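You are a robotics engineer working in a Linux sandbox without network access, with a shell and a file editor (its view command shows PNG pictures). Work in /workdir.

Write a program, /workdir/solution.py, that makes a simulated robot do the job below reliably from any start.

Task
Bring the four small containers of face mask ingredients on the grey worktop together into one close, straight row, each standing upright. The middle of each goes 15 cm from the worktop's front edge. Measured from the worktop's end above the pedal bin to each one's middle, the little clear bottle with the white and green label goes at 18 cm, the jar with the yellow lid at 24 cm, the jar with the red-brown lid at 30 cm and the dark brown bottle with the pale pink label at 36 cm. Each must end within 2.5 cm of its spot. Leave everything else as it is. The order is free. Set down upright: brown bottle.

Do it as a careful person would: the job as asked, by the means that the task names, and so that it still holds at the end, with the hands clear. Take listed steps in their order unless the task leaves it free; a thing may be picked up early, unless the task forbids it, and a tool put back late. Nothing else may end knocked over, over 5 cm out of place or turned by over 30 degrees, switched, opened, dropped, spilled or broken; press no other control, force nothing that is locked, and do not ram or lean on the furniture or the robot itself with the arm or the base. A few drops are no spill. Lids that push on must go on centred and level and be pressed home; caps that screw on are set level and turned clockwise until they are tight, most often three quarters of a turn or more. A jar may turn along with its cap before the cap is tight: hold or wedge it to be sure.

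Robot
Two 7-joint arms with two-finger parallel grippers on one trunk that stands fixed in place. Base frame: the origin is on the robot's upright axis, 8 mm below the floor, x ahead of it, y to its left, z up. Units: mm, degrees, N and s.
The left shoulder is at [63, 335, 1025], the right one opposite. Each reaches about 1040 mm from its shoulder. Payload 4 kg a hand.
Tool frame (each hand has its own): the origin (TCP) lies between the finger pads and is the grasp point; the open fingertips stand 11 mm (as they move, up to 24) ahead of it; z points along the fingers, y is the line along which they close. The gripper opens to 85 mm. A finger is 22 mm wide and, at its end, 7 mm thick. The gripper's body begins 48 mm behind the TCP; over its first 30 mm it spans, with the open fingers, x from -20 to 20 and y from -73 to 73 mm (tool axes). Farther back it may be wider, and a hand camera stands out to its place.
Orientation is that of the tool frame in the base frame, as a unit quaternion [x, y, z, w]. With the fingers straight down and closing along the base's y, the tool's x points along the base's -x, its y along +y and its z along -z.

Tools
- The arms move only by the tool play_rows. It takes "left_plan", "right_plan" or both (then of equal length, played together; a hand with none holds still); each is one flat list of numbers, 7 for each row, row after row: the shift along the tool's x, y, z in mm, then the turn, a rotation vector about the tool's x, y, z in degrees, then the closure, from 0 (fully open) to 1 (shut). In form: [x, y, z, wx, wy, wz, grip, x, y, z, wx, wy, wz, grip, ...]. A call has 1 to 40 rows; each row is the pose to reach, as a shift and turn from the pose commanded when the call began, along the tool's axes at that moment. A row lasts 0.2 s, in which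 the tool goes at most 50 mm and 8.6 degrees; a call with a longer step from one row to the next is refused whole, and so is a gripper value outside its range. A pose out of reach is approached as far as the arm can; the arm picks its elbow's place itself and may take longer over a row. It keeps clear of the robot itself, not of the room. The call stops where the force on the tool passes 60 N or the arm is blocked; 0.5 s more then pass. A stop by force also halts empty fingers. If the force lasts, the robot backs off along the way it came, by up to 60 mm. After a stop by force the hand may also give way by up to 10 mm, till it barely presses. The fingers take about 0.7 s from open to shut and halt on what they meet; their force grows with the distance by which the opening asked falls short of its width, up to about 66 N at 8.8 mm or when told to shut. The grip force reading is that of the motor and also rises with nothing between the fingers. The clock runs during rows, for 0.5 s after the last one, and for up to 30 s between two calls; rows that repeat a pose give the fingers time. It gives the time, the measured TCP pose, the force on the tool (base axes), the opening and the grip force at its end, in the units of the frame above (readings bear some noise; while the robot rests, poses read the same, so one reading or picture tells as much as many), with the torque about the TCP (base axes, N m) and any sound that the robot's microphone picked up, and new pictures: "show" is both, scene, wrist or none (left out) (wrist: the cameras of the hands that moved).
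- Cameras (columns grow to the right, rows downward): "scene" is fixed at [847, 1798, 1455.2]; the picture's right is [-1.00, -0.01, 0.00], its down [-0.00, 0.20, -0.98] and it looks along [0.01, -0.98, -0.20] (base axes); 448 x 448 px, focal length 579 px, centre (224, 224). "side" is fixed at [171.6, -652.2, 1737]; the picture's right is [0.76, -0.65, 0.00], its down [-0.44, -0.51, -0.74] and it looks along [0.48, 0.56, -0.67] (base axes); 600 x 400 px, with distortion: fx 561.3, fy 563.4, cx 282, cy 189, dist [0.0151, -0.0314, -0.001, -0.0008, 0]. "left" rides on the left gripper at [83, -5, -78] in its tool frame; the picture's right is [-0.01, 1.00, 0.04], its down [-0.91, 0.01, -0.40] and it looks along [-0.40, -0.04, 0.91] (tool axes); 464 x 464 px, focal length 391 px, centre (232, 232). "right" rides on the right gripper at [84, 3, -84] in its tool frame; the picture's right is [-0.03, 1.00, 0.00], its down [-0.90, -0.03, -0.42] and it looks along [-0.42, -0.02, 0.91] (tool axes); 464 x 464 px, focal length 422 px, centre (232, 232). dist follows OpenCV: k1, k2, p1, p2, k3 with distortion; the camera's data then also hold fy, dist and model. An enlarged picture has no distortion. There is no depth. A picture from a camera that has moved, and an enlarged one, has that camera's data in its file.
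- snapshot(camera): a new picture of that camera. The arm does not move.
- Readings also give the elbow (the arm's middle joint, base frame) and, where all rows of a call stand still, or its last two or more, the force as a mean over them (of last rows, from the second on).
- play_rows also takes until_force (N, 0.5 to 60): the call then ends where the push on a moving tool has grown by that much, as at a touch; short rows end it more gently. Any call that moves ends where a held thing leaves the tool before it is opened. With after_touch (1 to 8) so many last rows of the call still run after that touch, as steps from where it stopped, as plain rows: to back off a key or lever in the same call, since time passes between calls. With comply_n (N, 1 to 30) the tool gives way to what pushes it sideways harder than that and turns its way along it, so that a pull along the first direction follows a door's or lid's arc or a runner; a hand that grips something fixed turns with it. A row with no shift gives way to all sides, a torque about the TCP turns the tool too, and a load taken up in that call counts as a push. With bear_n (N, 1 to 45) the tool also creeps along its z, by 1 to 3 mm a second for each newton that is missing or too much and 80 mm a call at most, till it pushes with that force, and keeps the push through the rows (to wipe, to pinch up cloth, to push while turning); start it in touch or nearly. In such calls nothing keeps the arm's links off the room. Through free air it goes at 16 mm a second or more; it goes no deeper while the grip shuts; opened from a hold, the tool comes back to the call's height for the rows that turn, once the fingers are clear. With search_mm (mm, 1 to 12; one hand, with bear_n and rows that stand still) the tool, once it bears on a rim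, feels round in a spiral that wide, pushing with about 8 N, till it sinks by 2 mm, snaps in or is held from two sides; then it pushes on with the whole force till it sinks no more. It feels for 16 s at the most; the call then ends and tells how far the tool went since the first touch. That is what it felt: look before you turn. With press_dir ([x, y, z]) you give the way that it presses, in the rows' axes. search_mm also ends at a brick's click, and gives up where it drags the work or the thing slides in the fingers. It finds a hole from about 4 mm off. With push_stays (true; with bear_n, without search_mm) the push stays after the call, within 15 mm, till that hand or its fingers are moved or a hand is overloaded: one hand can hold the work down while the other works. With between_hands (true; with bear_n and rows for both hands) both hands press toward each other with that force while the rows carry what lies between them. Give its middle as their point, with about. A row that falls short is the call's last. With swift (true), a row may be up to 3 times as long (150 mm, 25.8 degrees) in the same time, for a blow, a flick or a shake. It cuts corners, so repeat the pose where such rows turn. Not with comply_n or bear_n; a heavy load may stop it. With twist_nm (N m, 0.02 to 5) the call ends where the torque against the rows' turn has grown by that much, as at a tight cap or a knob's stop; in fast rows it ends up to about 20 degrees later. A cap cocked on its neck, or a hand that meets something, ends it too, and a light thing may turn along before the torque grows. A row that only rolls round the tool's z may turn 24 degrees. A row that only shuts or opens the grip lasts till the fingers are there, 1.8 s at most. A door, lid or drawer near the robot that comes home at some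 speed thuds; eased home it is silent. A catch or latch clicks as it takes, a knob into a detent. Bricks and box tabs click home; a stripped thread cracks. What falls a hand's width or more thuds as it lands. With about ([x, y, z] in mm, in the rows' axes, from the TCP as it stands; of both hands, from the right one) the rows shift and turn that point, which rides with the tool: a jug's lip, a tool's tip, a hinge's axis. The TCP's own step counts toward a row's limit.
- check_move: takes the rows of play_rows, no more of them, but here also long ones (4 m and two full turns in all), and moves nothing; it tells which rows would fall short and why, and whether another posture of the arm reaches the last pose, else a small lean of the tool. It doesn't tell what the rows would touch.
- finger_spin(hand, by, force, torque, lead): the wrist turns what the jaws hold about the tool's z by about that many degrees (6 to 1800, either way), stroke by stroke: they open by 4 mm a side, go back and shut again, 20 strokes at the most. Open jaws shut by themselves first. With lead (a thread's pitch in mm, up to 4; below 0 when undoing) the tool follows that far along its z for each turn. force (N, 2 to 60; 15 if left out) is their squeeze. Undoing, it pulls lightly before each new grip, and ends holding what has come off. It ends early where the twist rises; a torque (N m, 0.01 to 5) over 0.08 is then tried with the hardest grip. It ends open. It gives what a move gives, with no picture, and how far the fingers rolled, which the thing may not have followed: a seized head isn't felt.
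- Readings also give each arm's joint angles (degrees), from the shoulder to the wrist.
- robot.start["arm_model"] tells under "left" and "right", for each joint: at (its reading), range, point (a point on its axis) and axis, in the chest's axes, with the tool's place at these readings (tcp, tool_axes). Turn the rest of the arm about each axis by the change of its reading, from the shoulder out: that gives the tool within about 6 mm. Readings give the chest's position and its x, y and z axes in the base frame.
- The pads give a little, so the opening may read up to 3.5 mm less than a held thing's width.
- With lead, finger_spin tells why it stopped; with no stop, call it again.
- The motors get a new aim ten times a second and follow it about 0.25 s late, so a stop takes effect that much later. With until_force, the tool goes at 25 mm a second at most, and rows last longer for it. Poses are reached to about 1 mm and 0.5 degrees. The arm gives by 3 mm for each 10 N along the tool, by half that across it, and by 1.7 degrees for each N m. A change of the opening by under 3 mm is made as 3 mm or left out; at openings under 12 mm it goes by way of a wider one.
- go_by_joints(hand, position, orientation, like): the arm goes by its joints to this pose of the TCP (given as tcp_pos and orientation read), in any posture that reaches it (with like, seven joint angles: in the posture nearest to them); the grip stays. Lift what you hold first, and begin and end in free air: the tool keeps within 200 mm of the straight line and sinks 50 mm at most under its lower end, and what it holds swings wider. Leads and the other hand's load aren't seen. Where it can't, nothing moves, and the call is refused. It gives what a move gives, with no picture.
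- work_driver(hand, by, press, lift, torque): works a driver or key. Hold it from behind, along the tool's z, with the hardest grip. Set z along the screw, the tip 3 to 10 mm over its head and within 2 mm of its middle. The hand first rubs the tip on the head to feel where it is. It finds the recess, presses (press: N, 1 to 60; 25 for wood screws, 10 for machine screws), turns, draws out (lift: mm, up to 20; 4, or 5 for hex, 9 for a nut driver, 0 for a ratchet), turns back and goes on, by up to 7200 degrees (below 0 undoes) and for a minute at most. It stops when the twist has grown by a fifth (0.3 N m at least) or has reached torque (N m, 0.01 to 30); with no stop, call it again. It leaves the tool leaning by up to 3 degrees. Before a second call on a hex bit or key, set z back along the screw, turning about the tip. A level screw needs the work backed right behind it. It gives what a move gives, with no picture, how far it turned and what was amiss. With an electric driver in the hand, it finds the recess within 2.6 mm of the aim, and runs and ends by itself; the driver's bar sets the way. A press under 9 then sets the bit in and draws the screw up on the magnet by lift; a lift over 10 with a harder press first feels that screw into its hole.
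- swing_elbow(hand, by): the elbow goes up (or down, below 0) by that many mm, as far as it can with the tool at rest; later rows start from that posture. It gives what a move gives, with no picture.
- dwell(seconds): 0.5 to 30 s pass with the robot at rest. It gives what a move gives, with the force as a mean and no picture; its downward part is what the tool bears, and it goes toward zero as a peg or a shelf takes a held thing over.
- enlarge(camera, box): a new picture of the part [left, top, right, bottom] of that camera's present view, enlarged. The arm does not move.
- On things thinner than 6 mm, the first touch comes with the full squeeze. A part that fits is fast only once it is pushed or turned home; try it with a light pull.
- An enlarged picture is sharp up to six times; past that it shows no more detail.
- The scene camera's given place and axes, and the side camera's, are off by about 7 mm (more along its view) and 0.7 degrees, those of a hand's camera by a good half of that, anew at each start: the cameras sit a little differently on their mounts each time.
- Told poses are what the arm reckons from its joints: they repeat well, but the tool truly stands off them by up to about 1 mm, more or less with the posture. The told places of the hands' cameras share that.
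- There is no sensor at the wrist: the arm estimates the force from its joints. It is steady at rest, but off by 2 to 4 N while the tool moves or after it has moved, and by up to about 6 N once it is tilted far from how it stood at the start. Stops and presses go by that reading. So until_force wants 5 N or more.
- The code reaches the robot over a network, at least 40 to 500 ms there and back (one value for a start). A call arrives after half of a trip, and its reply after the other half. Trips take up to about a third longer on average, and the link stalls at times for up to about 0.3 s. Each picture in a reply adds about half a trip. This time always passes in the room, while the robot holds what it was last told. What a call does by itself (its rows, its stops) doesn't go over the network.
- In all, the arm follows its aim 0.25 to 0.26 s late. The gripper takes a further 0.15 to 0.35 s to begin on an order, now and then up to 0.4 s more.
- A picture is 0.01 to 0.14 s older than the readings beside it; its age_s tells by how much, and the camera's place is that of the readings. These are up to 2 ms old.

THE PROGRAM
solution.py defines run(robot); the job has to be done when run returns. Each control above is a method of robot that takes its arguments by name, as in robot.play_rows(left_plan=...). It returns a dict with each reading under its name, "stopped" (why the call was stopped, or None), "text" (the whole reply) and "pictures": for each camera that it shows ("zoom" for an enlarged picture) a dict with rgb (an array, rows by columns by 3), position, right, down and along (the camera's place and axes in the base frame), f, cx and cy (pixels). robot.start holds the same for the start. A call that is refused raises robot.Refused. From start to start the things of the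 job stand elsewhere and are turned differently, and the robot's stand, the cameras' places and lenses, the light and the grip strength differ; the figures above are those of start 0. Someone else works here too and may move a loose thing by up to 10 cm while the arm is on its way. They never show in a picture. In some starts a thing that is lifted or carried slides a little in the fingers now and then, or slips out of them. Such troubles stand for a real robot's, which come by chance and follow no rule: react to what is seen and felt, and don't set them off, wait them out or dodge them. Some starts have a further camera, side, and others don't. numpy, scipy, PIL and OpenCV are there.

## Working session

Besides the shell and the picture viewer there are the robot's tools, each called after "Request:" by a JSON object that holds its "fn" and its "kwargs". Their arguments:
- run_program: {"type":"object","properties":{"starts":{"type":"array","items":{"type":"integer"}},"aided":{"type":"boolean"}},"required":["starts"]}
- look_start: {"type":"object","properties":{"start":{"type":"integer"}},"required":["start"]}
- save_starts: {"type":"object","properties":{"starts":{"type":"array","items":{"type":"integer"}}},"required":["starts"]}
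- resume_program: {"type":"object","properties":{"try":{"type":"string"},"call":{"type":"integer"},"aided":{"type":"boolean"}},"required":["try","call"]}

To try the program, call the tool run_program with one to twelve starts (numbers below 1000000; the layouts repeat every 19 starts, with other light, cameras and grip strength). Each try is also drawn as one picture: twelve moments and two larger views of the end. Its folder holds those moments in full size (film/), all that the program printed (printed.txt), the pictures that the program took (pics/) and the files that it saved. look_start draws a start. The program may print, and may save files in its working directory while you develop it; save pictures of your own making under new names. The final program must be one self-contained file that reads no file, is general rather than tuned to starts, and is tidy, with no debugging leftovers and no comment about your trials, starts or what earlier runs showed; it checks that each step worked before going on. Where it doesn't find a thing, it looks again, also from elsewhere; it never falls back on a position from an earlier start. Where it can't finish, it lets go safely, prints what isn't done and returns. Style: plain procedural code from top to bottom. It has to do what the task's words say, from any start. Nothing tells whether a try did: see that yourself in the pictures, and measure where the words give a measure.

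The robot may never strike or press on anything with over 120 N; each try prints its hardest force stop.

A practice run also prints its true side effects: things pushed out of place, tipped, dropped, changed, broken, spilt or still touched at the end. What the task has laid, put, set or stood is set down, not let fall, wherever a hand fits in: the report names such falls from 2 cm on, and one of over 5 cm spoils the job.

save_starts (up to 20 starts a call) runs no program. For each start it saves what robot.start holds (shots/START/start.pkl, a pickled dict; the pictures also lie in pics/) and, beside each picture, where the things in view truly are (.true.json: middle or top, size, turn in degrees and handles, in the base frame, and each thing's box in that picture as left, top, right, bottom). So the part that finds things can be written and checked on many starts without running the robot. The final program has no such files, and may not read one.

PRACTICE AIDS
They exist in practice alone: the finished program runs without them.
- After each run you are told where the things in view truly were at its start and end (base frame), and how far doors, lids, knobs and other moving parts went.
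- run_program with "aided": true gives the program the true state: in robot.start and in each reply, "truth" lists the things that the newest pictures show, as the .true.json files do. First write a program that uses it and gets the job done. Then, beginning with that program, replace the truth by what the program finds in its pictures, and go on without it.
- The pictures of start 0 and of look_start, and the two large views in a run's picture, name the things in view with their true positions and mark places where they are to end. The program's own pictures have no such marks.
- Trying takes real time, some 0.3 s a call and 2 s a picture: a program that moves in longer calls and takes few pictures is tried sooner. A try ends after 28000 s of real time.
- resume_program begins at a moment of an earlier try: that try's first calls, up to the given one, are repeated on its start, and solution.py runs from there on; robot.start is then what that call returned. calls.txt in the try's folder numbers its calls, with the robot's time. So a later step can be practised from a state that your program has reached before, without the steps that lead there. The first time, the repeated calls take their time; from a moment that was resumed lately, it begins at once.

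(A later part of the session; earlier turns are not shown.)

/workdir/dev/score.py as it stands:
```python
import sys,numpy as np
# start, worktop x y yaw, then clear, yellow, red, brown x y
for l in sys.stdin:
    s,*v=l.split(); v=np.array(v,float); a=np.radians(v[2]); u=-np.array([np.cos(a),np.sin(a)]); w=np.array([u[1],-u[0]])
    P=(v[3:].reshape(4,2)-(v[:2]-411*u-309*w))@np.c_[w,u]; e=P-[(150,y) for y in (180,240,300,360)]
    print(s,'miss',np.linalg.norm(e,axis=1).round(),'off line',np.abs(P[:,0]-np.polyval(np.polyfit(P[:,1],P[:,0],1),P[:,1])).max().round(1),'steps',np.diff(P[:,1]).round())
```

Request:
{"fn": "run_program", "kwargs": {"starts": [621942,851018,665888,536221,394969,732936,568087,454025,377057,313138]}}

```text
start 621942: the program ran to its end; ended at 281 s after 122 calls; force stops 0; side effects: none; picture: runs/022_start621942/film.png
truly, at the start (base frame, mm): oil dropper bottle middle [518.0, -11.0, 951.0], turned -41.0 degrees; right sink unit worktop top [893.0, 62.0, 911.0], turned -131.0 degrees; spice jar middle [761.0, 219.0, 961.0], turned -67.0 degrees; turmeric jar middle [770.0, 300.0, 947.0], turned -41.0 degrees; rose water bottle middle [624.0, -147.0, 962.0], turned -39.0 degrees; lid middle [518.0, -11.0, 985.0], turned -41.0 degrees; lid middle [624.0, -147.0, 1007.0], turned -39.0 degrees
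truly, at the end (base frame, mm): oil dropper bottle middle [620.0, -13.0, 951.0], turned -11.0 degrees; right sink unit worktop top [893.0, 62.0, 911.0], turned -131.0 degrees; spice jar middle [658.0, 32.0, 961.0], turned -155.0 degrees; turmeric jar middle [697.0, 79.0, 947.0], turned -71.0 degrees; rose water bottle middle [737.0, 124.0, 962.0], turned -31.0 degrees
truly, parts that move: left sink unit cupboard door turns from 0 (shut) to 94 (open) degrees: 0 at the start, 0 to 0 on the way, 0 at the end
Done: the jar with the yellow lid stands 0 mm from its spot.
Done: the jar with the red-brown lid stands 1 mm from its spot.
Done: the brown bottle stands 1 mm from its spot.
Done: the clear bottle stands 1 mm from its spot.

start 851018: the program ran to its end; ended at 264 s after 111 calls; force stops 0; side effects: none; picture: runs/022_start851018/film.png
truly, at the start (base frame, mm): oil dropper bottle middle [502.0, -147.0, 957.0], turned -44.0 degrees; right sink unit worktop top [932.0, -45.0, 918.0], turned -134.0 degrees; spice jar middle [850.0, 129.0, 967.0], turned -62.0 degrees; turmeric jar middle [773.0, 147.0, 954.0], turned -44.0 degrees; rose water bottle middle [586.0, -208.0, 969.0], turned -14.0 degrees; lid middle [502.0, -147.0, 992.0], turned -44.0 degrees; lid middle [586.0, -208.0, 1014.0], turned -14.0 degrees; lid middle [773.0, 147.0, 986.0], turned -44.0 degrees; lid middle [850.0, 129.0, 1012.0], turned -62.0 degrees
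truly, at the end (base frame, mm): oil dropper bottle middle [655.0, -104.0, 957.0], turned 8.0 degrees; right sink unit worktop top [932.0, -45.0, 918.0], turned -134.0 degrees; spice jar middle [696.0, -61.0, 967.0], turned 13.0 degrees; turmeric jar middle [740.0, -18.0, 954.0], turned -59.0 degrees; rose water bottle middle [781.0, 25.0, 969.0], turned -7.0 degrees; lid middle [655.0, -104.0, 992.0], turned 8.0 degrees
Done: the jar with the yellow lid stands 0 mm from its spot.
Done: the jar with the red-brown lid stands 2 mm from its spot.
Done: the brown bottle stands 1 mm from its spot.
Done: the clear bottle stands 1 mm from its spot.

start 665888: the program ran to its end; ended at 322 s after 124 calls; force stops 0; side effects: none; picture: runs/022_start665888/film.png
truly, at the start (base frame, mm): oil dropper bottle middle [479.0, -158.0, 946.0], turned -48.0 degrees; right sink unit worktop top [924.0, -137.0, 906.0], turned -138.0 degrees; spice jar middle [819.0, 9.0, 956.0], turned 138.0 degrees; turmeric jar middle [770.0, 117.0, 943.0], turned -48.0 degrees; rose water bottle middle [537.0, -290.0, 958.0], turned -57.0 degrees; lid middle [479.0, -158.0, 981.0], turned -48.0 degrees; lid middle [537.0, -290.0, 1003.0], turned -57.0 degrees
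truly, at the end (base frame, mm): oil dropper bottle middle [637.0, -166.0, 946.0], turned -9.0 degrees; right sink unit worktop top [924.0, -137.0, 906.0], turned -138.0 degrees; spice jar middle [682.0, -127.0, 956.0], turned -49.0 degrees; turmeric jar middle [725.0, -86.0, 943.0], turned -48.0 degrees; rose water bottle middle [770.0, -46.0, 958.0], turned -27.0 degrees; lid middle [637.0, -166.0, 981.0], turned -9.0 degrees; lid middle [682.0, -127.0, 1001.0], turned -49.0 degrees
Done: the jar with the yellow lid stands 11 mm from its spot.
Done: the jar with the red-brown lid stands 11 mm from its spot.
Done: the brown bottle stands 10 mm from its spot.
Done: the clear bottle stands 12 mm from its spot.

start 536221: the program ran to its end; ended at 325 s after 149 calls; force stops 0; side effects: none; picture: runs/022_start536221/film.png
truly, at the start (base frame, mm): oil dropper bottle middle [484.0, -122.0, 945.0], turned -46.0 degrees; right sink unit worktop top [924.0, -32.0, 905.0], turned -136.0 degrees; spice jar middle [840.0, 86.0, 955.0], turned 178.0 degrees; turmeric jar middle [767.0, 161.0, 942.0], turned -46.0 degrees; rose water bottle middle [524.0, -188.0, 957.0], turned 43.0 degrees; lid middle [524.0, -188.0, 1002.0], turned 43.0 degrees; lid middle [484.0, -122.0, 980.0], turned -46.0 degrees
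truly, at the end (base frame, mm): oil dropper bottle middle [644.0, -77.0, 945.0], turned -61.0 degrees; right sink unit worktop top [924.0, -32.0, 905.0], turned -136.0 degrees; spice jar middle [682.0, -38.0, 955.0], turned -174.0 degrees; turmeric jar middle [731.0, 4.0, 942.0], turned -77.0 degrees; rose water bottle middle [771.0, 44.0, 957.0], turned 5.0 degrees
Looking again: the jar with the yellow lid has slid in the fingers.
Done: the jar with the yellow lid stands 4 mm from its spot.
Done: the jar with the red-brown lid stands 2 mm from its spot.
Done: the brown bottle stands 2 mm from its spot.
Done: the clear bottle stands 1 mm from its spot.

start 394969: the program ran to its end; ended at 439 s after 164 calls; force stops 0; side effects: none; picture: runs/022_start394969/film.png
truly, at the start (base frame, mm): oil dropper bottle middle [666.0, -185.0, 957.0], turned 6.0 degrees; right sink unit worktop top [870.0, 134.0, 917.0], turned -84.0 degrees; spice jar middle [747.0, 213.0, 967.0], turned -109.0 degrees; turmeric jar middle [611.0, 212.0, 953.0], turned 6.0 degrees; rose water bottle middle [798.0, -250.0, 968.0], turned 42.0 degrees; lid middle [611.0, 212.0, 986.0], turned 6.0 degrees; lid middle [747.0, 213.0, 1011.0], turned -109.0 degrees; yellow sponge middle [718.0, 341.0, 933.0]
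truly, at the end (base frame, mm): oil dropper bottle middle [736.0, -118.0, 957.0], turned 22.0 degrees; right sink unit worktop top [870.0, 134.0, 917.0], turned -84.0 degrees; spice jar middle [731.0, -58.0, 967.0], turned -153.0 degrees; turmeric jar middle [724.0, 2.0, 953.0], turned -16.0 degrees; rose water bottle middle [715.0, 58.0, 968.0], turned 11.0 degrees; yellow sponge middle [718.0, 341.0, 933.0]
truly, parts that move: left sink unit cupboard door turns from 0 (shut) to 94 (open) degrees: 0 at the start, 0 to 0 on the way, 0 at the end
Looking again: the clear bottle has slid in the fingers.
Done: the jar with the yellow lid stands 1 mm from its spot.
Done: the jar with the red-brown lid stands 1 mm from its spot.
Done: the brown bottle stands 3 mm from its spot.
Done: the clear bottle stands 0 mm from its spot.

start 732936: the program ran to its end; ended at 367 s after 162 calls; force stops 0; side effects: none; picture: runs/022_start732936/film.png
truly, at the start (base frame, mm): oil dropper bottle middle [522.0, -29.0, 953.0], turned -40.0 degrees; right sink unit worktop top [906.0, 60.0, 913.0], turned -130.0 degrees; spice jar middle [759.0, 79.0, 963.0], turned 50.0 degrees; turmeric jar middle [770.0, 285.0, 949.0], turned -40.0 degrees; rose water bottle middle [563.0, -123.0, 964.0], turned 9.0 degrees; lid middle [522.0, -29.0, 987.0], turned -40.0 degrees; lid middle [563.0, -123.0, 1009.0], turned 9.0 degrees; lid middle [770.0, 285.0, 982.0], turned -40.0 degrees; lid middle [759.0, 79.0, 1007.0], turned 50.0 degrees
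truly, at the end (base frame, mm): oil dropper bottle middle [634.0, -19.0, 953.0], turned -56.0 degrees; right sink unit worktop top [906.0, 60.0, 913.0], turned -130.0 degrees; spice jar middle [674.0, 29.0, 963.0], turned 87.0 degrees; turmeric jar middle [710.0, 75.0, 949.0], turned -2.0 degrees; rose water bottle middle [747.0, 120.0, 964.0], turned 22.0 degrees
truly, parts that move: left sink unit cupboard door turns from 0 (shut) to 94 (open) degrees: 0 at the start, 0 to 0 on the way, 0 at the end
Looking again: the jar with the yellow lid has slid in the fingers.
Done: the jar with the yellow lid stands 3 mm from its spot.
Done: the jar with the red-brown lid stands 2 mm from its spot.
Done: the brown bottle stands 1 mm from its spot.
Done: the clear bottle stands 1 mm from its spot.

start 568087: the program ran to its end; ended at 285 s after 113 calls; force stops 0; side effects: none; picture: runs/022_start568087/film.png
truly, at the start (base frame, mm): oil dropper bottle middle [569.0, -267.0, 948.0], turned -1.0 degrees; right sink unit worktop top [855.0, 73.0, 908.0], turned -91.0 degrees; spice jar middle [750.0, 188.0, 958.0], turned 174.0 degrees; turmeric jar middle [566.0, 133.0, 945.0], turned -1.0 degrees; rose water bottle middle [685.0, -205.0, 960.0], turned -5.0 degrees; lid middle [569.0, -267.0, 983.0], turned -1.0 degrees; lid middle [566.0, 133.0, 977.0], turned -1.0 degrees; lid middle [685.0, -205.0, 1005.0], turned -5.0 degrees; yellow sponge middle [651.0, 269.0, 924.0]; lid middle [750.0, 188.0, 1003.0], turned 174.0 degrees
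truly, at the end (base frame, mm): oil dropper bottle middle [682.0, -159.0, 948.0], turned 29.0 degrees; right sink unit worktop top [855.0, 73.0, 908.0], turned -91.0 degrees; spice jar middle [682.0, -99.0, 958.0], turned -163.0 degrees; turmeric jar middle [683.0, -40.0, 945.0], turned -16.0 degrees; rose water bottle middle [684.0, 21.0, 960.0], turned -64.0 degrees; yellow sponge middle [651.0, 269.0, 924.0]; lid middle [682.0, -159.0, 983.0], turned 29.0 degrees; lid middle [682.0, -99.0, 1003.0], turned -163.0 degrees
Done: the jar with the yellow lid stands 10 mm from its spot.
Done: the jar with the red-brown lid stands 10 mm from its spot.
Done: the brown bottle stands 10 mm from its spot.
Done: the clear bottle stands 9 mm from its spot.

start 454025: the program ran to its end; ended at 327 s after 134 calls; force stops 0; side effects: none; picture: runs/022_start454025/film.png
truly, at the start (base frame, mm): oil dropper bottle middle [666.0, -219.0, 952.0], turned 4.0 degrees; right sink unit worktop top [835.0, 138.0, 912.0], turned -86.0 degrees; spice jar middle [705.0, 47.0, 962.0], turned -89.0 degrees; turmeric jar middle [629.0, 179.0, 949.0], turned 4.0 degrees; rose water bottle middle [766.0, -162.0, 964.0], turned -131.0 degrees; lid middle [629.0, 179.0, 981.0], turned 4.0 degrees; lid middle [705.0, 47.0, 1007.0], turned -89.0 degrees; yellow sponge middle [612.0, 343.0, 928.0]; lid middle [666.0, -219.0, 987.0], turned 4.0 degrees
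truly, at the end (base frame, mm): oil dropper bottle middle [691.0, -109.0, 952.0], turned 63.0 degrees; right sink unit worktop top [835.0, 138.0, 912.0], turned -86.0 degrees; spice jar middle [688.0, -48.0, 962.0], turned -103.0 degrees; turmeric jar middle [682.0, 16.0, 949.0], turned -69.0 degrees; rose water bottle middle [680.0, 70.0, 964.0], turned 177.0 degrees; yellow sponge middle [612.0, 343.0, 928.0]
Looking again: the jar with the red-brown lid has slid in the fingers.
Done: the jar with the yellow lid stands 1 mm from its spot.
Done: the jar with the red-brown lid stands 4 mm from its spot.
Done: the brown bottle stands 2 mm from its spot.
Done: the clear bottle stands 2 mm from its spot.

start 377057: the program ran to its end; ended at 274 s after 110 calls; force stops 0; side effects: none; picture: runs/022_start377057/film.png
truly, at the start (base frame, mm): oil dropper bottle middle [515.0, -163.0, 942.0], turned -45.0 degrees; right sink unit worktop top [895.0, -56.0, 902.0], turned -135.0 degrees; spice jar middle [852.0, 53.0, 952.0], turned -51.0 degrees; turmeric jar middle [791.0, 126.0, 938.0], turned -45.0 degrees; rose water bottle middle [546.0, -228.0, 953.0], turned 90.0 degrees; lid middle [546.0, -228.0, 998.0], turned 90.0 degrees; lid middle [515.0, -163.0, 976.0], turned -45.0 degrees; lid middle [791.0, 126.0, 971.0], turned -45.0 degrees
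truly, at the end (base frame, mm): oil dropper bottle middle [617.0, -108.0, 942.0], turned -53.0 degrees; right sink unit worktop top [895.0, -56.0, 902.0], turned -135.0 degrees; spice jar middle [658.0, -65.0, 952.0], turned -14.0 degrees; turmeric jar middle [701.0, -23.0, 938.0], turned -45.0 degrees; rose water bottle middle [744.0, 18.0, 953.0], turned -180.0 degrees; lid middle [617.0, -108.0, 976.0], turned -53.0 degrees
Done: the jar with the yellow lid stands 2 mm from its spot.
Done: the jar with the red-brown lid stands 1 mm from its spot.
Done: the brown bottle stands 0 mm from its spot.
Done: the clear bottle stands 1 mm from its spot.

start 313138: the program ran to its end; ended at 319 s after 113 calls; force stops 0; side effects: none; picture: runs/022_start313138/film.png
truly, at the start (base frame, mm): oil dropper bottle middle [572.0, -77.0, 960.0], turned -42.0 degrees; right sink unit worktop top [953.0, -8.0, 920.0], turned -132.0 degrees; spice jar middle [810.0, 128.0, 970.0], turned -144.0 degrees; turmeric jar middle [831.0, 227.0, 956.0], turned -42.0 degrees; rose water bottle middle [597.0, -167.0, 971.0], turned 97.0 degrees; lid middle [597.0, -167.0, 1016.0], turned 97.0 degrees; lid middle [572.0, -77.0, 994.0], turned -42.0 degrees; lid middle [810.0, 128.0, 1014.0], turned -144.0 degrees; lid middle [831.0, 227.0, 989.0], turned -42.0 degrees
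truly, at the end (base frame, mm): oil dropper bottle middle [678.0, -76.0, 960.0], turned -49.0 degrees; right sink unit worktop top [953.0, -8.0, 920.0], turned -132.0 degrees; spice jar middle [717.0, -31.0, 970.0], turned -39.0 degrees; turmeric jar middle [757.0, 14.0, 956.0], turned 25.0 degrees; rose water bottle middle [798.0, 57.0, 971.0], turned 90.0 degrees
truly, parts that move: left sink unit cupboard door turns from 0 (shut) to 94 (open) degrees: 0 at the start, 0 to 0 on the way, 0 at the end
Done: the jar with the yellow lid stands 1 mm from its spot.
Done: the jar with the red-brown lid stands 2 mm from its spot.
Done: the brown bottle stands 1 mm from its spot.
Done: the clear bottle stands 1 mm from its spot.
```

```bash
cd /workdir && cat > dev/ends022.txt <<'EOF'
621942 893 62 -131 620 -13 658 32 697 79 737 124
851018 932 -45 -134 655 -104 696 -61 740 -18 781 25
665888 924 -137 -138 637 -166 682 -127 725 -86 770 -46
536221 924 -32 -136 644 -77 682 -38 731 4 771 44
394969 870 134 -84 736 -118 731 -58 724 2 715 58
732936 906 60 -130 634 -19 674 29 710 75 747 120
568087 855 73 -91 682 -159 682 -99 683 -40 684 21
454025 835 138 -86 691 -109 688 -48 682 16 680 70
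377057 895 -56 -135 617 -108 658 -65 701 -23 744 18
313138 953 -8 -132 678 -76 717 -31 757 14 798 57
EOF
python3 dev/score.py < dev/ends022.txt; cp solution.py dev/solution_v3.py; grep -il "blocked" runs/022*/calls.txt; head -5 runs/022_start394969/calls.txt; grep -c go_by runs/022*/calls.txt; grep -c swing_elbow runs/022*/calls.txt
```

```text
621942 miss [5. 6. 5. 5.] off line 0.8 steps [59. 61. 60.]
851018 miss [4. 4. 4. 4.] off line 0.6 steps [59. 61. 59.]
665888 miss [12. 11. 12. 12.] off line 0.9 steps [60. 59. 60.]
536221 miss [4. 9. 3. 7.] off line 1.7 steps [54. 64. 57.]
394969 miss [6. 5. 5. 9.] off line 1.2 steps [60. 60. 57.]
732936 miss [5. 2. 4. 5.] off line 0.6 steps [62. 58. 58.]
568087 miss [11. 12. 12. 12.] off line 0.4 steps [60. 59. 61.]
454025 miss [6. 4. 2. 6.] off line 1.0 steps [61. 64. 54.]
377057 miss [2. 4. 3. 3.] off line 0.9 steps [59. 60. 59.]
313138 miss [4. 4. 4. 4.] off line 0.9 steps [60. 60. 59.]
1 2.4 s play_rows
2 11.0 s go_by_joints
3 13.5 s play_rows
4 21.6 s go_by_joints
5 24.3 s play_rows
runs/022_start313138/calls.txt:3
runs/022_start377057/calls.txt:2
runs/022_start394969/calls.txt:2
runs/022_start454025/calls.txt:2
runs/022_start536221/calls.txt:2
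runs/022_start568087/calls.txt:3
runs/022_start621942/calls.txt:2
runs/022_start665888/calls.txt:2
runs/022_start732936/calls.txt:2
runs/022_start851018/calls.txt:2
runs/022_start313138/calls.txt:0
runs/022_start377057/calls.txt:0
runs/022_start394969/calls.txt:0
runs/022_start454025/calls.txt:1
runs/022_start536221/calls.txt:0
runs/022_start568087/calls.txt:3
runs/022_start621942/calls.txt:0
runs/022_start665888/calls.txt:1
runs/022_start732936/calls.txt:0
runs/022_start851018/calls.txt:1
```

View /workdir/runs/022_start394969/film.png

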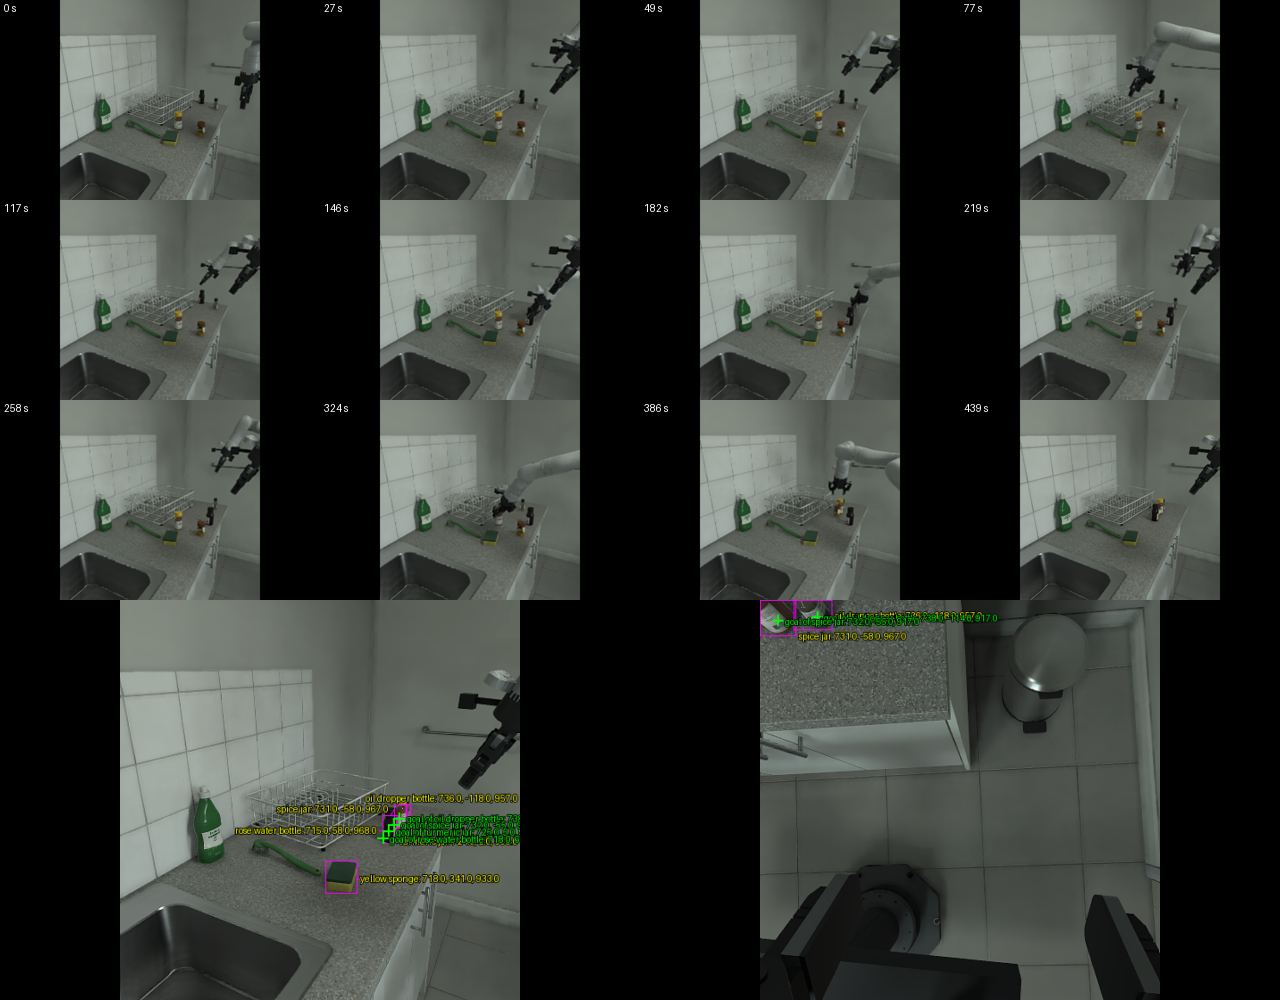

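Request:
{"fn": "run_program", "kwargs": {"starts": [227644,874171,307755,105726,719072,377670,657774,620302,84725,743904]}}

```text
start 227644: the program ran to its end; ended at 292 s after 111 calls; force stops 0; side effects: none; picture: runs/023_start227644/film.png
truly, at the start (base frame, mm): oil dropper bottle middle [529.0, -141.0, 957.0], turned -47.0 degrees; right sink unit worktop top [964.0, -60.0, 917.0], turned -137.0 degrees; spice jar middle [906.0, 148.0, 967.0], turned -98.0 degrees; turmeric jar middle [814.0, 140.0, 954.0], turned -47.0 degrees; rose water bottle middle [606.0, -174.0, 969.0], turned 15.0 degrees; lid middle [529.0, -141.0, 992.0], turned -47.0 degrees; lid middle [606.0, -174.0, 1014.0], turned 15.0 degrees; lid middle [814.0, 140.0, 986.0], turned -47.0 degrees
truly, at the end (base frame, mm): oil dropper bottle middle [684.0, -105.0, 957.0], turned -10.0 degrees; right sink unit worktop top [964.0, -60.0, 917.0], turned -137.0 degrees; spice jar middle [728.0, -64.0, 967.0], turned -83.0 degrees; turmeric jar middle [773.0, -23.0, 954.0], turned -54.0 degrees; rose water bottle middle [816.0, 17.0, 969.0], turned -23.0 degrees; lid middle [684.0, -105.0, 992.0], turned -10.0 degrees
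Done: the jar with the yellow lid stands 0 mm from its spot.
Done: the jar with the red-brown lid stands 1 mm from its spot.
Done: the brown bottle stands 0 mm from its spot.
Done: the clear bottle stands 0 mm from its spot.

start 874171: the program ran to its end; ended at 282 s after 122 calls; force stops 0; side effects: none; picture: runs/023_start874171/film.png
truly, at the start (base frame, mm): oil dropper bottle middle [516.0, -182.0, 958.0], turned -44.0 degrees; right sink unit worktop top [952.0, -77.0, 918.0], turned -134.0 degrees; spice jar middle [792.0, -14.0, 968.0], turned 17.0 degrees; turmeric jar middle [789.0, 111.0, 955.0], turned -44.0 degrees; rose water bottle middle [629.0, -200.0, 970.0], turned -75.0 degrees; lid middle [516.0, -182.0, 993.0], turned -44.0 degrees; lid middle [629.0, -200.0, 1015.0], turned -75.0 degrees
truly, at the end (base frame, mm): oil dropper bottle middle [674.0, -132.0, 958.0], turned -52.0 degrees; right sink unit worktop top [952.0, -77.0, 918.0], turned -134.0 degrees; spice jar middle [716.0, -89.0, 968.0], turned -27.0 degrees; turmeric jar middle [757.0, -47.0, 955.0], turned -21.0 degrees; rose water bottle middle [799.0, -3.0, 970.0], turned -67.0 degrees; lid middle [674.0, -132.0, 993.0], turned -52.0 degrees
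Done: the jar with the yellow lid stands 1 mm from its spot.
Done: the jar with the red-brown lid stands 0 mm from its spot.
Done: the brown bottle stands 1 mm from its spot.
Done: the clear bottle stands 1 mm from its spot.

start 307755: the program ran to its end; ended at 277 s after 123 calls; force stops 0; side effects: none; picture: runs/023_start307755/film.png
truly, at the start (base frame, mm): oil dropper bottle middle [597.0, -152.0, 944.0], turned -42.0 degrees; right sink unit worktop top [964.0, -16.0, 904.0], turned -132.0 degrees; spice jar middle [881.0, 61.0, 954.0], turned -112.0 degrees; turmeric jar middle [854.0, 155.0, 941.0], turned -42.0 degrees; rose water bottle middle [661.0, -202.0, 956.0], turned -140.0 degrees; lid middle [597.0, -152.0, 979.0], turned -42.0 degrees; lid middle [661.0, -202.0, 1001.0], turned -140.0 degrees
truly, at the end (base frame, mm): oil dropper bottle middle [689.0, -85.0, 944.0], turned 3.0 degrees; right sink unit worktop top [964.0, -16.0, 904.0], turned -132.0 degrees; spice jar middle [729.0, -40.0, 954.0], turned -101.0 degrees; turmeric jar middle [768.0, 4.0, 941.0], turned 19.0 degrees; rose water bottle middle [808.0, 49.0, 956.0], turned -95.0 degrees
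Done: the jar with the yellow lid stands 0 mm from its spot.
Done: the jar with the red-brown lid stands 0 mm from its spot.
Done: the brown bottle stands 0 mm from its spot.
Done: the clear bottle stands 1 mm from its spot.

start 105726: the program ran to its end; ended at 270 s after 108 calls; force stops 0; side effects: none; picture: runs/023_start105726/film.png
truly, at the start (base frame, mm): oil dropper bottle middle [584.0, -220.0, 947.0], turned 0.0 degrees; right sink unit worktop top [822.0, 165.0, 907.0], turned -90.0 degrees; spice jar middle [700.0, 54.0, 957.0], turned -10.0 degrees; turmeric jar middle [574.0, 180.0, 944.0], turned 0.0 degrees; rose water bottle middle [642.0, -148.0, 959.0], turned 97.0 degrees; lid middle [574.0, 180.0, 976.0], turned 0.0 degrees; lid middle [700.0, 54.0, 1002.0], turned -10.0 degrees
truly, at the end (base frame, mm): oil dropper bottle middle [663.0, -69.0, 947.0], turned 61.0 degrees; right sink unit worktop top [822.0, 165.0, 907.0], turned -90.0 degrees; spice jar middle [663.0, -11.0, 957.0], turned -26.0 degrees; turmeric jar middle [663.0, 50.0, 944.0], turned -30.0 degrees; rose water bottle middle [664.0, 110.0, 959.0], turned 67.0 degrees; yellow sponge middle [664.0, 447.0, 923.0]; lid middle [664.0, 110.0, 1004.0], turned 67.0 degrees
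Done: the jar with the yellow lid stands 1 mm from its spot.
Done: the jar with the red-brown lid stands 0 mm from its spot.
Done: the brown bottle stands 1 mm from its spot.
Done: the clear bottle stands 0 mm from its spot.

start 719072: the program ran to its end; ended at 275 s after 122 calls; force stops 0; side effects: none; picture: runs/023_start719072/film.png
truly, at the start (base frame, mm): oil dropper bottle middle [539.0, -101.0, 955.0], turned -45.0 degrees; right sink unit worktop top [930.0, -2.0, 916.0], turned -135.0 degrees; spice jar middle [757.0, 55.0, 965.0], turned 7.0 degrees; turmeric jar middle [814.0, 191.0, 952.0], turned -45.0 degrees; rose water bottle middle [564.0, -182.0, 967.0], turned 64.0 degrees; lid middle [564.0, -182.0, 1012.0], turned 64.0 degrees; lid middle [539.0, -101.0, 990.0], turned -45.0 degrees; lid middle [757.0, 55.0, 1010.0], turned 7.0 degrees; lid middle [814.0, 191.0, 984.0], turned -45.0 degrees
truly, at the end (base frame, mm): oil dropper bottle middle [652.0, -57.0, 955.0], turned -7.0 degrees; right sink unit worktop top [930.0, -2.0, 916.0], turned -135.0 degrees; spice jar middle [693.0, -15.0, 965.0], turned -5.0 degrees; turmeric jar middle [737.0, 27.0, 952.0], turned -68.0 degrees; rose water bottle middle [778.0, 71.0, 967.0], turned 64.0 degrees
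Done: the jar with the yellow lid stands 1 mm from its spot.
Done: the jar with the red-brown lid stands 1 mm from its spot.
Done: the brown bottle stands 0 mm from its spot.
Done: the clear bottle stands 0 mm from its spot.

start 377670: the program ran to its end; ended at 589 s after 226 calls; force stops 0; side effects: none; picture: runs/023_start377670/film.png
truly, at the start (base frame, mm): oil dropper bottle middle [528.0, -175.0, 949.0], turned -45.0 degrees; right sink unit worktop top [920.0, -81.0, 909.0], turned -135.0 degrees; spice jar middle [752.0, -34.0, 959.0], turned -73.0 degrees; turmeric jar middle [806.0, 113.0, 946.0], turned -45.0 degrees; rose water bottle middle [582.0, -229.0, 961.0], turned -39.0 degrees; lid middle [528.0, -175.0, 984.0], turned -45.0 degrees; lid middle [582.0, -229.0, 1006.0], turned -39.0 degrees; lid middle [752.0, -34.0, 1004.0], turned -73.0 degrees; lid middle [806.0, 113.0, 978.0], turned -45.0 degrees
truly, at the end (base frame, mm): oil dropper bottle middle [640.0, -134.0, 949.0], turned -3.0 degrees; right sink unit worktop top [920.0, -81.0, 909.0], turned -135.0 degrees; spice jar middle [683.0, -92.0, 959.0], turned -50.0 degrees; turmeric jar middle [727.0, -49.0, 946.0], turned -61.0 degrees; rose water bottle middle [770.0, -6.0, 961.0], turned 29.0 degrees; lid middle [640.0, -134.0, 984.0], turned -3.0 degrees; lid middle [683.0, -92.0, 1004.0], turned -50.0 degrees
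Looking again: the jar with the yellow lid is not between the fingers.
Looking again: the jar with the yellow lid has slid in the fingers.
Looking again: the jar with the yellow lid has slid in the fingers.
Done: the jar with the yellow lid stands 2 mm from its spot.
Done: the jar with the red-brown lid stands 1 mm from its spot.
Done: the brown bottle stands 1 mm from its spot.
Done: the clear bottle stands 1 mm from its spot.

start 657774: the program ran to its end; ended at 247 s after 107 calls; force stops 0; side effects: none; picture: runs/023_start657774/film.png
truly, at the start (base frame, mm): oil dropper bottle middle [636.0, -178.0, 942.0], turned 6.0 degrees; right sink unit worktop top [839.0, 167.0, 902.0], turned -84.0 degrees; spice jar middle [669.0, 196.0, 952.0], turned -25.0 degrees; turmeric jar middle [585.0, 219.0, 938.0], turned 6.0 degrees; rose water bottle middle [718.0, -174.0, 953.0], turned -29.0 degrees; lid middle [585.0, 219.0, 971.0], turned 6.0 degrees; lid middle [669.0, 196.0, 996.0], turned -25.0 degrees; yellow sponge middle [643.0, 319.0, 918.0]
truly, at the end (base frame, mm): oil dropper bottle middle [706.0, -85.0, 942.0], turned 50.0 degrees; right sink unit worktop top [839.0, 167.0, 902.0], turned -84.0 degrees; spice jar middle [699.0, -25.0, 952.0], turned -55.0 degrees; turmeric jar middle [693.0, 35.0, 938.0], turned -80.0 degrees; rose water bottle middle [687.0, 94.0, 953.0], turned -74.0 degrees; yellow sponge middle [643.0, 319.0, 918.0]
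truly, parts that move: left sink unit cupboard door turns from 0 (shut) to 94 (open) degrees: 0 at the start, 0 to 0 on the way, 0 at the end
Done: the jar with the yellow lid stands 0 mm from its spot.
Done: the jar with the red-brown lid stands 0 mm from its spot.
Done: the brown bottle stands 0 mm from its spot.
Done: the clear bottle stands 1 mm from its spot.

start 620302: the program ran to its end; ended at 286 s after 122 calls; force stops 0; side effects: none; picture: runs/023_start620302/film.png
truly, at the start (base frame, mm): oil dropper bottle middle [462.0, -189.0, 941.0], turned -48.0 degrees; right sink unit worktop top [908.0, -109.0, 901.0], turned -138.0 degrees; spice jar middle [720.0, -69.0, 951.0], turned 136.0 degrees; turmeric jar middle [753.0, 85.0, 938.0], turned -48.0 degrees; rose water bottle middle [541.0, -204.0, 953.0], turned -78.0 degrees; lid middle [462.0, -189.0, 976.0], turned -48.0 degrees; lid middle [541.0, -204.0, 998.0], turned -78.0 degrees; lid middle [753.0, 85.0, 970.0], turned -48.0 degrees; lid middle [720.0, -69.0, 996.0], turned 136.0 degrees
truly, at the end (base frame, mm): oil dropper bottle middle [622.0, -143.0, 941.0], turned -86.0 degrees; right sink unit worktop top [908.0, -109.0, 901.0], turned -138.0 degrees; spice jar middle [667.0, -104.0, 951.0], turned -145.0 degrees; turmeric jar middle [710.0, -64.0, 938.0], turned 19.0 degrees; rose water bottle middle [756.0, -22.0, 953.0], turned -49.0 degrees; lid middle [622.0, -143.0, 976.0], turned -86.0 degrees; lid middle [667.0, -104.0, 996.0], turned -145.0 degrees
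Done: the jar with the yellow lid stands 6 mm from its spot.
Done: the jar with the red-brown lid stands 7 mm from its spot.
Done: the brown bottle stands 8 mm from its spot.
Done: the clear bottle stands 7 mm from its spot.

start 84725: the program ran to its end; ended at 491 s after 214 calls; force stops 0; side effects: none; picture: runs/023_start84725/film.png
truly, at the start (base frame, mm): oil dropper bottle middle [684.0, -185.0, 940.0], turned -5.0 degrees; right sink unit worktop top [899.0, 141.0, 900.0], turned -95.0 degrees; spice jar middle [808.0, 121.0, 950.0], turned 88.0 degrees; turmeric jar middle [712.0, 214.0, 937.0], turned -5.0 degrees; rose water bottle middle [801.0, -155.0, 952.0], turned -64.0 degrees; lid middle [712.0, 214.0, 969.0], turned -5.0 degrees; lid middle [808.0, 121.0, 995.0], turned 88.0 degrees; lid middle [684.0, -185.0, 975.0], turned -5.0 degrees
truly, at the end (base frame, mm): oil dropper bottle middle [718.0, -79.0, 940.0], turned 39.0 degrees; right sink unit worktop top [899.0, 141.0, 900.0], turned -95.0 degrees; spice jar middle [721.0, -18.0, 950.0], turned 81.0 degrees; turmeric jar middle [730.0, 41.0, 937.0], turned -113.0 degrees; rose water bottle middle [736.0, 102.0, 952.0], turned -129.0 degrees
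Looking again: the jar with the yellow lid has slid in the fingers.
Looking again: the jar with the red-brown lid has slid in the fingers.
Looking again: the left hand did not get there (stopped in row 8 (left hand): the held thing left the tool; the commanded pose is now the measured one).
Done: the jar with the yellow lid stands 3 mm from its spot.
Done: the jar with the red-brown lid stands 1 mm from its spot.
Done: the brown bottle stands 1 mm from its spot.
Done: the clear bottle stands 1 mm from its spot.

start 743904: the program ran to its end; ended at 386 s after 164 calls; force stops 0; side effects: none; picture: runs/023_start743904/film.png
truly, at the start (base frame, mm): oil dropper bottle middle [666.0, -185.0, 957.0], turned 6.0 degrees; right sink unit worktop top [870.0, 134.0, 917.0], turned -84.0 degrees; spice jar middle [747.0, 213.0, 967.0], turned -109.0 degrees; turmeric jar middle [611.0, 212.0, 953.0], turned 6.0 degrees; rose water bottle middle [798.0, -250.0, 968.0], turned 42.0 degrees; lid middle [611.0, 212.0, 986.0], turned 6.0 degrees; lid middle [747.0, 213.0, 1011.0], turned -109.0 degrees; yellow sponge middle [718.0, 341.0, 933.0]
truly, at the end (base frame, mm): oil dropper bottle middle [737.0, -118.0, 957.0], turned 19.0 degrees; right sink unit worktop top [870.0, 134.0, 917.0], turned -84.0 degrees; spice jar middle [730.0, -58.0, 967.0], turned -158.0 degrees; turmeric jar middle [725.0, 1.0, 953.0], turned -16.0 degrees; rose water bottle middle [717.0, 61.0, 968.0], turned 12.0 degrees; yellow sponge middle [718.0, 341.0, 933.0]
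truly, parts that move: left sink unit cupboard door turns from 0 (shut) to 94 (open) degrees: 0 at the start, 0 to 0 on the way, 0 at the end
Looking again: the left hand did not get there (stopped in row 8 (left hand): the held thing left the tool; the commanded pose is now the measured one).
Done: the jar with the yellow lid stands 1 mm from its spot.
Done: the jar with the red-brown lid stands 1 mm from its spot.
Done: the brown bottle stands 0 mm from its spot.
Done: the clear bottle stands 0 mm from its spot.
```

```bash
cd /workdir && cat > dev/ends023.txt <<'EOF'
227644 964 -60 -137 684 -105 728 -64 773 -23 816 17
874171 952 -77 -134 674 -132 716 -89 757 -47 799 -3
307755 964 -16 -132 689 -85 729 -40 768 4 808 49
105726 822 165 -90 663 -69 663 -11 663 50 664 110
719072 930 -2 -135 652 -57 693 -15 737 27 778 71
377670 920 -81 -135 640 -134 683 -92 727 -49 770 -6
657774 839 167 -84 706 -85 699 -25 693 35 687 94
620302 908 -109 -138 622 -143 667 -104 710 -64 756 -22
84725 899 141 -95 718 -79 721 -18 730 41 736 102
743904 870 134 -84 737 -118 730 -58 725 1 717 61
EOF
python3 dev/score.py < dev/ends023.txt; ls runs/023_start377670 runs/023_start377670/pics | head -150 | tr '\n' ' '; sed -n 40,110p runs/023_start377670/calls.txt | tr '\n' ';'; cat dev/mont.py; grep -h -v "s play_rows$\|snapshot$" runs/02[23]*/calls.txt | awk '{$1="";$2="";print}' | sort | uniq -c
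```

```text
227644 miss [5. 4. 4. 5.] off line 0.2 steps [60. 61. 59.]
874171 miss [3. 3. 4. 3.] off line 0.3 steps [60. 59. 61.]
307755 miss [4. 4. 5. 5.] off line 0.0 steps [60. 59. 60.]
105726 miss [3. 5. 4. 4.] off line 0.4 steps [58. 61. 60.]
719072 miss [5. 6. 5. 5.] off line 1.2 steps [59. 61. 60.]
377670 miss [5. 4. 3. 2.] off line 0.3 steps [60. 62. 61.]
657774 miss [6. 5. 5. 6.] off line 0.4 steps [60. 60. 59.]
620302 miss [8. 8. 9. 8.] off line 0.8 steps [60. 59. 62.]
84725 miss [4. 5. 3. 2.] off line 2.2 steps [61. 60. 61.]
743904 miss [6. 5. 6. 6.] off line 1.0 steps [60. 59. 61.]
runs/023_start377670: calls.txt film film.png pics printed.txt solution.py  runs/023_start377670/pics: 000_left.json 000_left.png 000_right.json 000_right.png 000_scene.json 000_scene.png 000_side.json 000_side.png 007_right.json 007_right.png 010_right.json 010_right.png 012_right.json 012_right.png 015_right.json 015_right.png 017_right.json 017_right.png 020_right.json 020_right.png 022_right.json 022_right.png 025_right.json 025_right.png 027_right.json 027_right.png 030_right.json 030_right.png 032_right.json 032_right.png 035_right.json 035_right.png 037_right.json 037_right.png 041_left.json 041_left.png 044_left.json 044_left.png 046_left.json 046_left.png 049_left.json 049_left.png 051_left.json 051_left.png 054_left.json 054_left.png 056_left.json 056_left.png 060_left.json 060_left.png 071_left.json 071_left.png 074_left.json 074_left.png 076_left.json 076_left.png 080_left.json 080_left.png 090_left.json 090_left.png 094_right.json 094_right.png 096_right.json 096_right.png 100_right.json 100_right.png 111_right.json 111_right.png 113_right.json 113_right.png 116_right.json 116_right.png 119_right.json 119_right.png 123_right.json 123_right.png 125_right.json 125_right.png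 127_right.json 127_right.png 129_right.json 129_right.png 131_right.json 131_right.png 134_right.json 134_right.png 136_right.json 136_right.png 138_right.json 138_right.png 142_left.json 142_left.png 144_left.json 144_left.png 146_left.json 146_left.png 148_left.json 148_left.png 151_left.json 151_left.png 155_right.json 155_right.png 157_right.json 157_right.png 160_right.json 160_right.png 168_right.json 168_right.png 170_right.json 170_right.png 172_right.json 172_right.png 175_right.json 175_right.png 177_right.json 177_right.png 179_right.json 179_right.png 181_right.json 181_right.png 183_right.json 183_right.png 187_left.json 187_left.png 189_left.json 189_left.png 191_left.json 191_left.png 193_left.json 193_left.png 195_left.json 195_left.png 199_right.json 199_right.png 201_right.json 201_right.png 204_right.json 204_right.png 216_right.json 216_right.png 218_right.json 40 87.9 s snapshot;41 107.5 s play_rows;42 108.1 s snapshot;43 110.9 s play_rows;44 111.5 s snapshot;45 114.1 s play_rows;46 119.8 s play_rows;47 120.2 s snapshot;48 123.4 s play_rows;49 126.2 s play_rows;50 130.8 s play_rows;51 135.0 s play_rows;52 137.1 s play_rows;53 139.9 s play_rows;54 141.5 s play_rows;55 142.1 s snapshot;56 149.8 s play_rows;57 150.3 s snapshot;58 153.1 s play_rows;59 153.6 s snapshot;60 156.1 s play_rows;61 162.8 s play_rows;62 163.3 s snapshot;63 166.3 s play_rows;64 169.2 s play_rows;65 174.5 s play_rows;66 179.1 s play_rows;67 181.6 s play_rows;68 184.9 s play_rows;69 186.5 s play_rows;70 187.1 s snapshot;71 196.5 s play_rows;72 199.7 s play_rows;73 200.3 s snapshot;74 203.7 s play_rows;75 204.2 s snapshot;76 206.6 s play_rows;77 212.5 s play_rows;78 213.1 s snapshot;79 215.7 s play_rows;80 218.5 s play_rows;81 224.0 s play_rows;82 229.2 s play_rows;83 233.6 s play_rows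;84 235.6 s play_rows;85 238.5 s play_rows;86 240.2 s play_rows;87 240.7 s snapshot;88 248.9 s play_rows;89 249.4 s snapshot;90 252.4 s play_rows;91 252.9 s snapshot;92 255.5 s play_rows;93 261.1 s play_rows;94 261.6 s snapshot;95 264.8 s play_rows;96 267.8 s play_rows;97 268.4 s snapshot;98 271.5 s play_rows;99 271.9 s snapshot;100 274.8 s play_rows;101 275.5 s snapshot;102 278.5 s play_rows;103 279.0 s snapshot;104 281.5 s play_rows;105 282.2 s snapshot;106 285.3 s play_rows;107 285.9 s snapshot;108 289.2 s play_rows;109 289.8 s snapshot;110 292.5 s play_rows;import sys, cv2, numpy as np
def montage(ims, cols, labels=None):
    h=max(i.shape[0] for i in ims); w=max(i.shape[1] for i in ims)
    rows=(len(ims)+cols-1)//cols
    M=np.zeros((rows*h,cols*w,3),np.uint8)
    for k,i in enumerate(ims):
        r,c=divmod(k,cols)
        M[r*h:r*h+i.shape[0],c*w:c*w+i.shape[1]]=i
        if labels: cv2.putText(M,str(labels[k]),(c*w+4,r*h+16),0,0.55,(0,255,255),1)
    return M
if __name__=='__main__':
    out=sys.argv[1]; cols=int(sys.argv[2]); fs=sys.argv[3:]
    cv2.imwrite(out,montage([cv2.imread(f) for f in fs],cols,[f[-30:] for f in fs]))
     43   s go_by_joints
      9   s swing_elbow
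```

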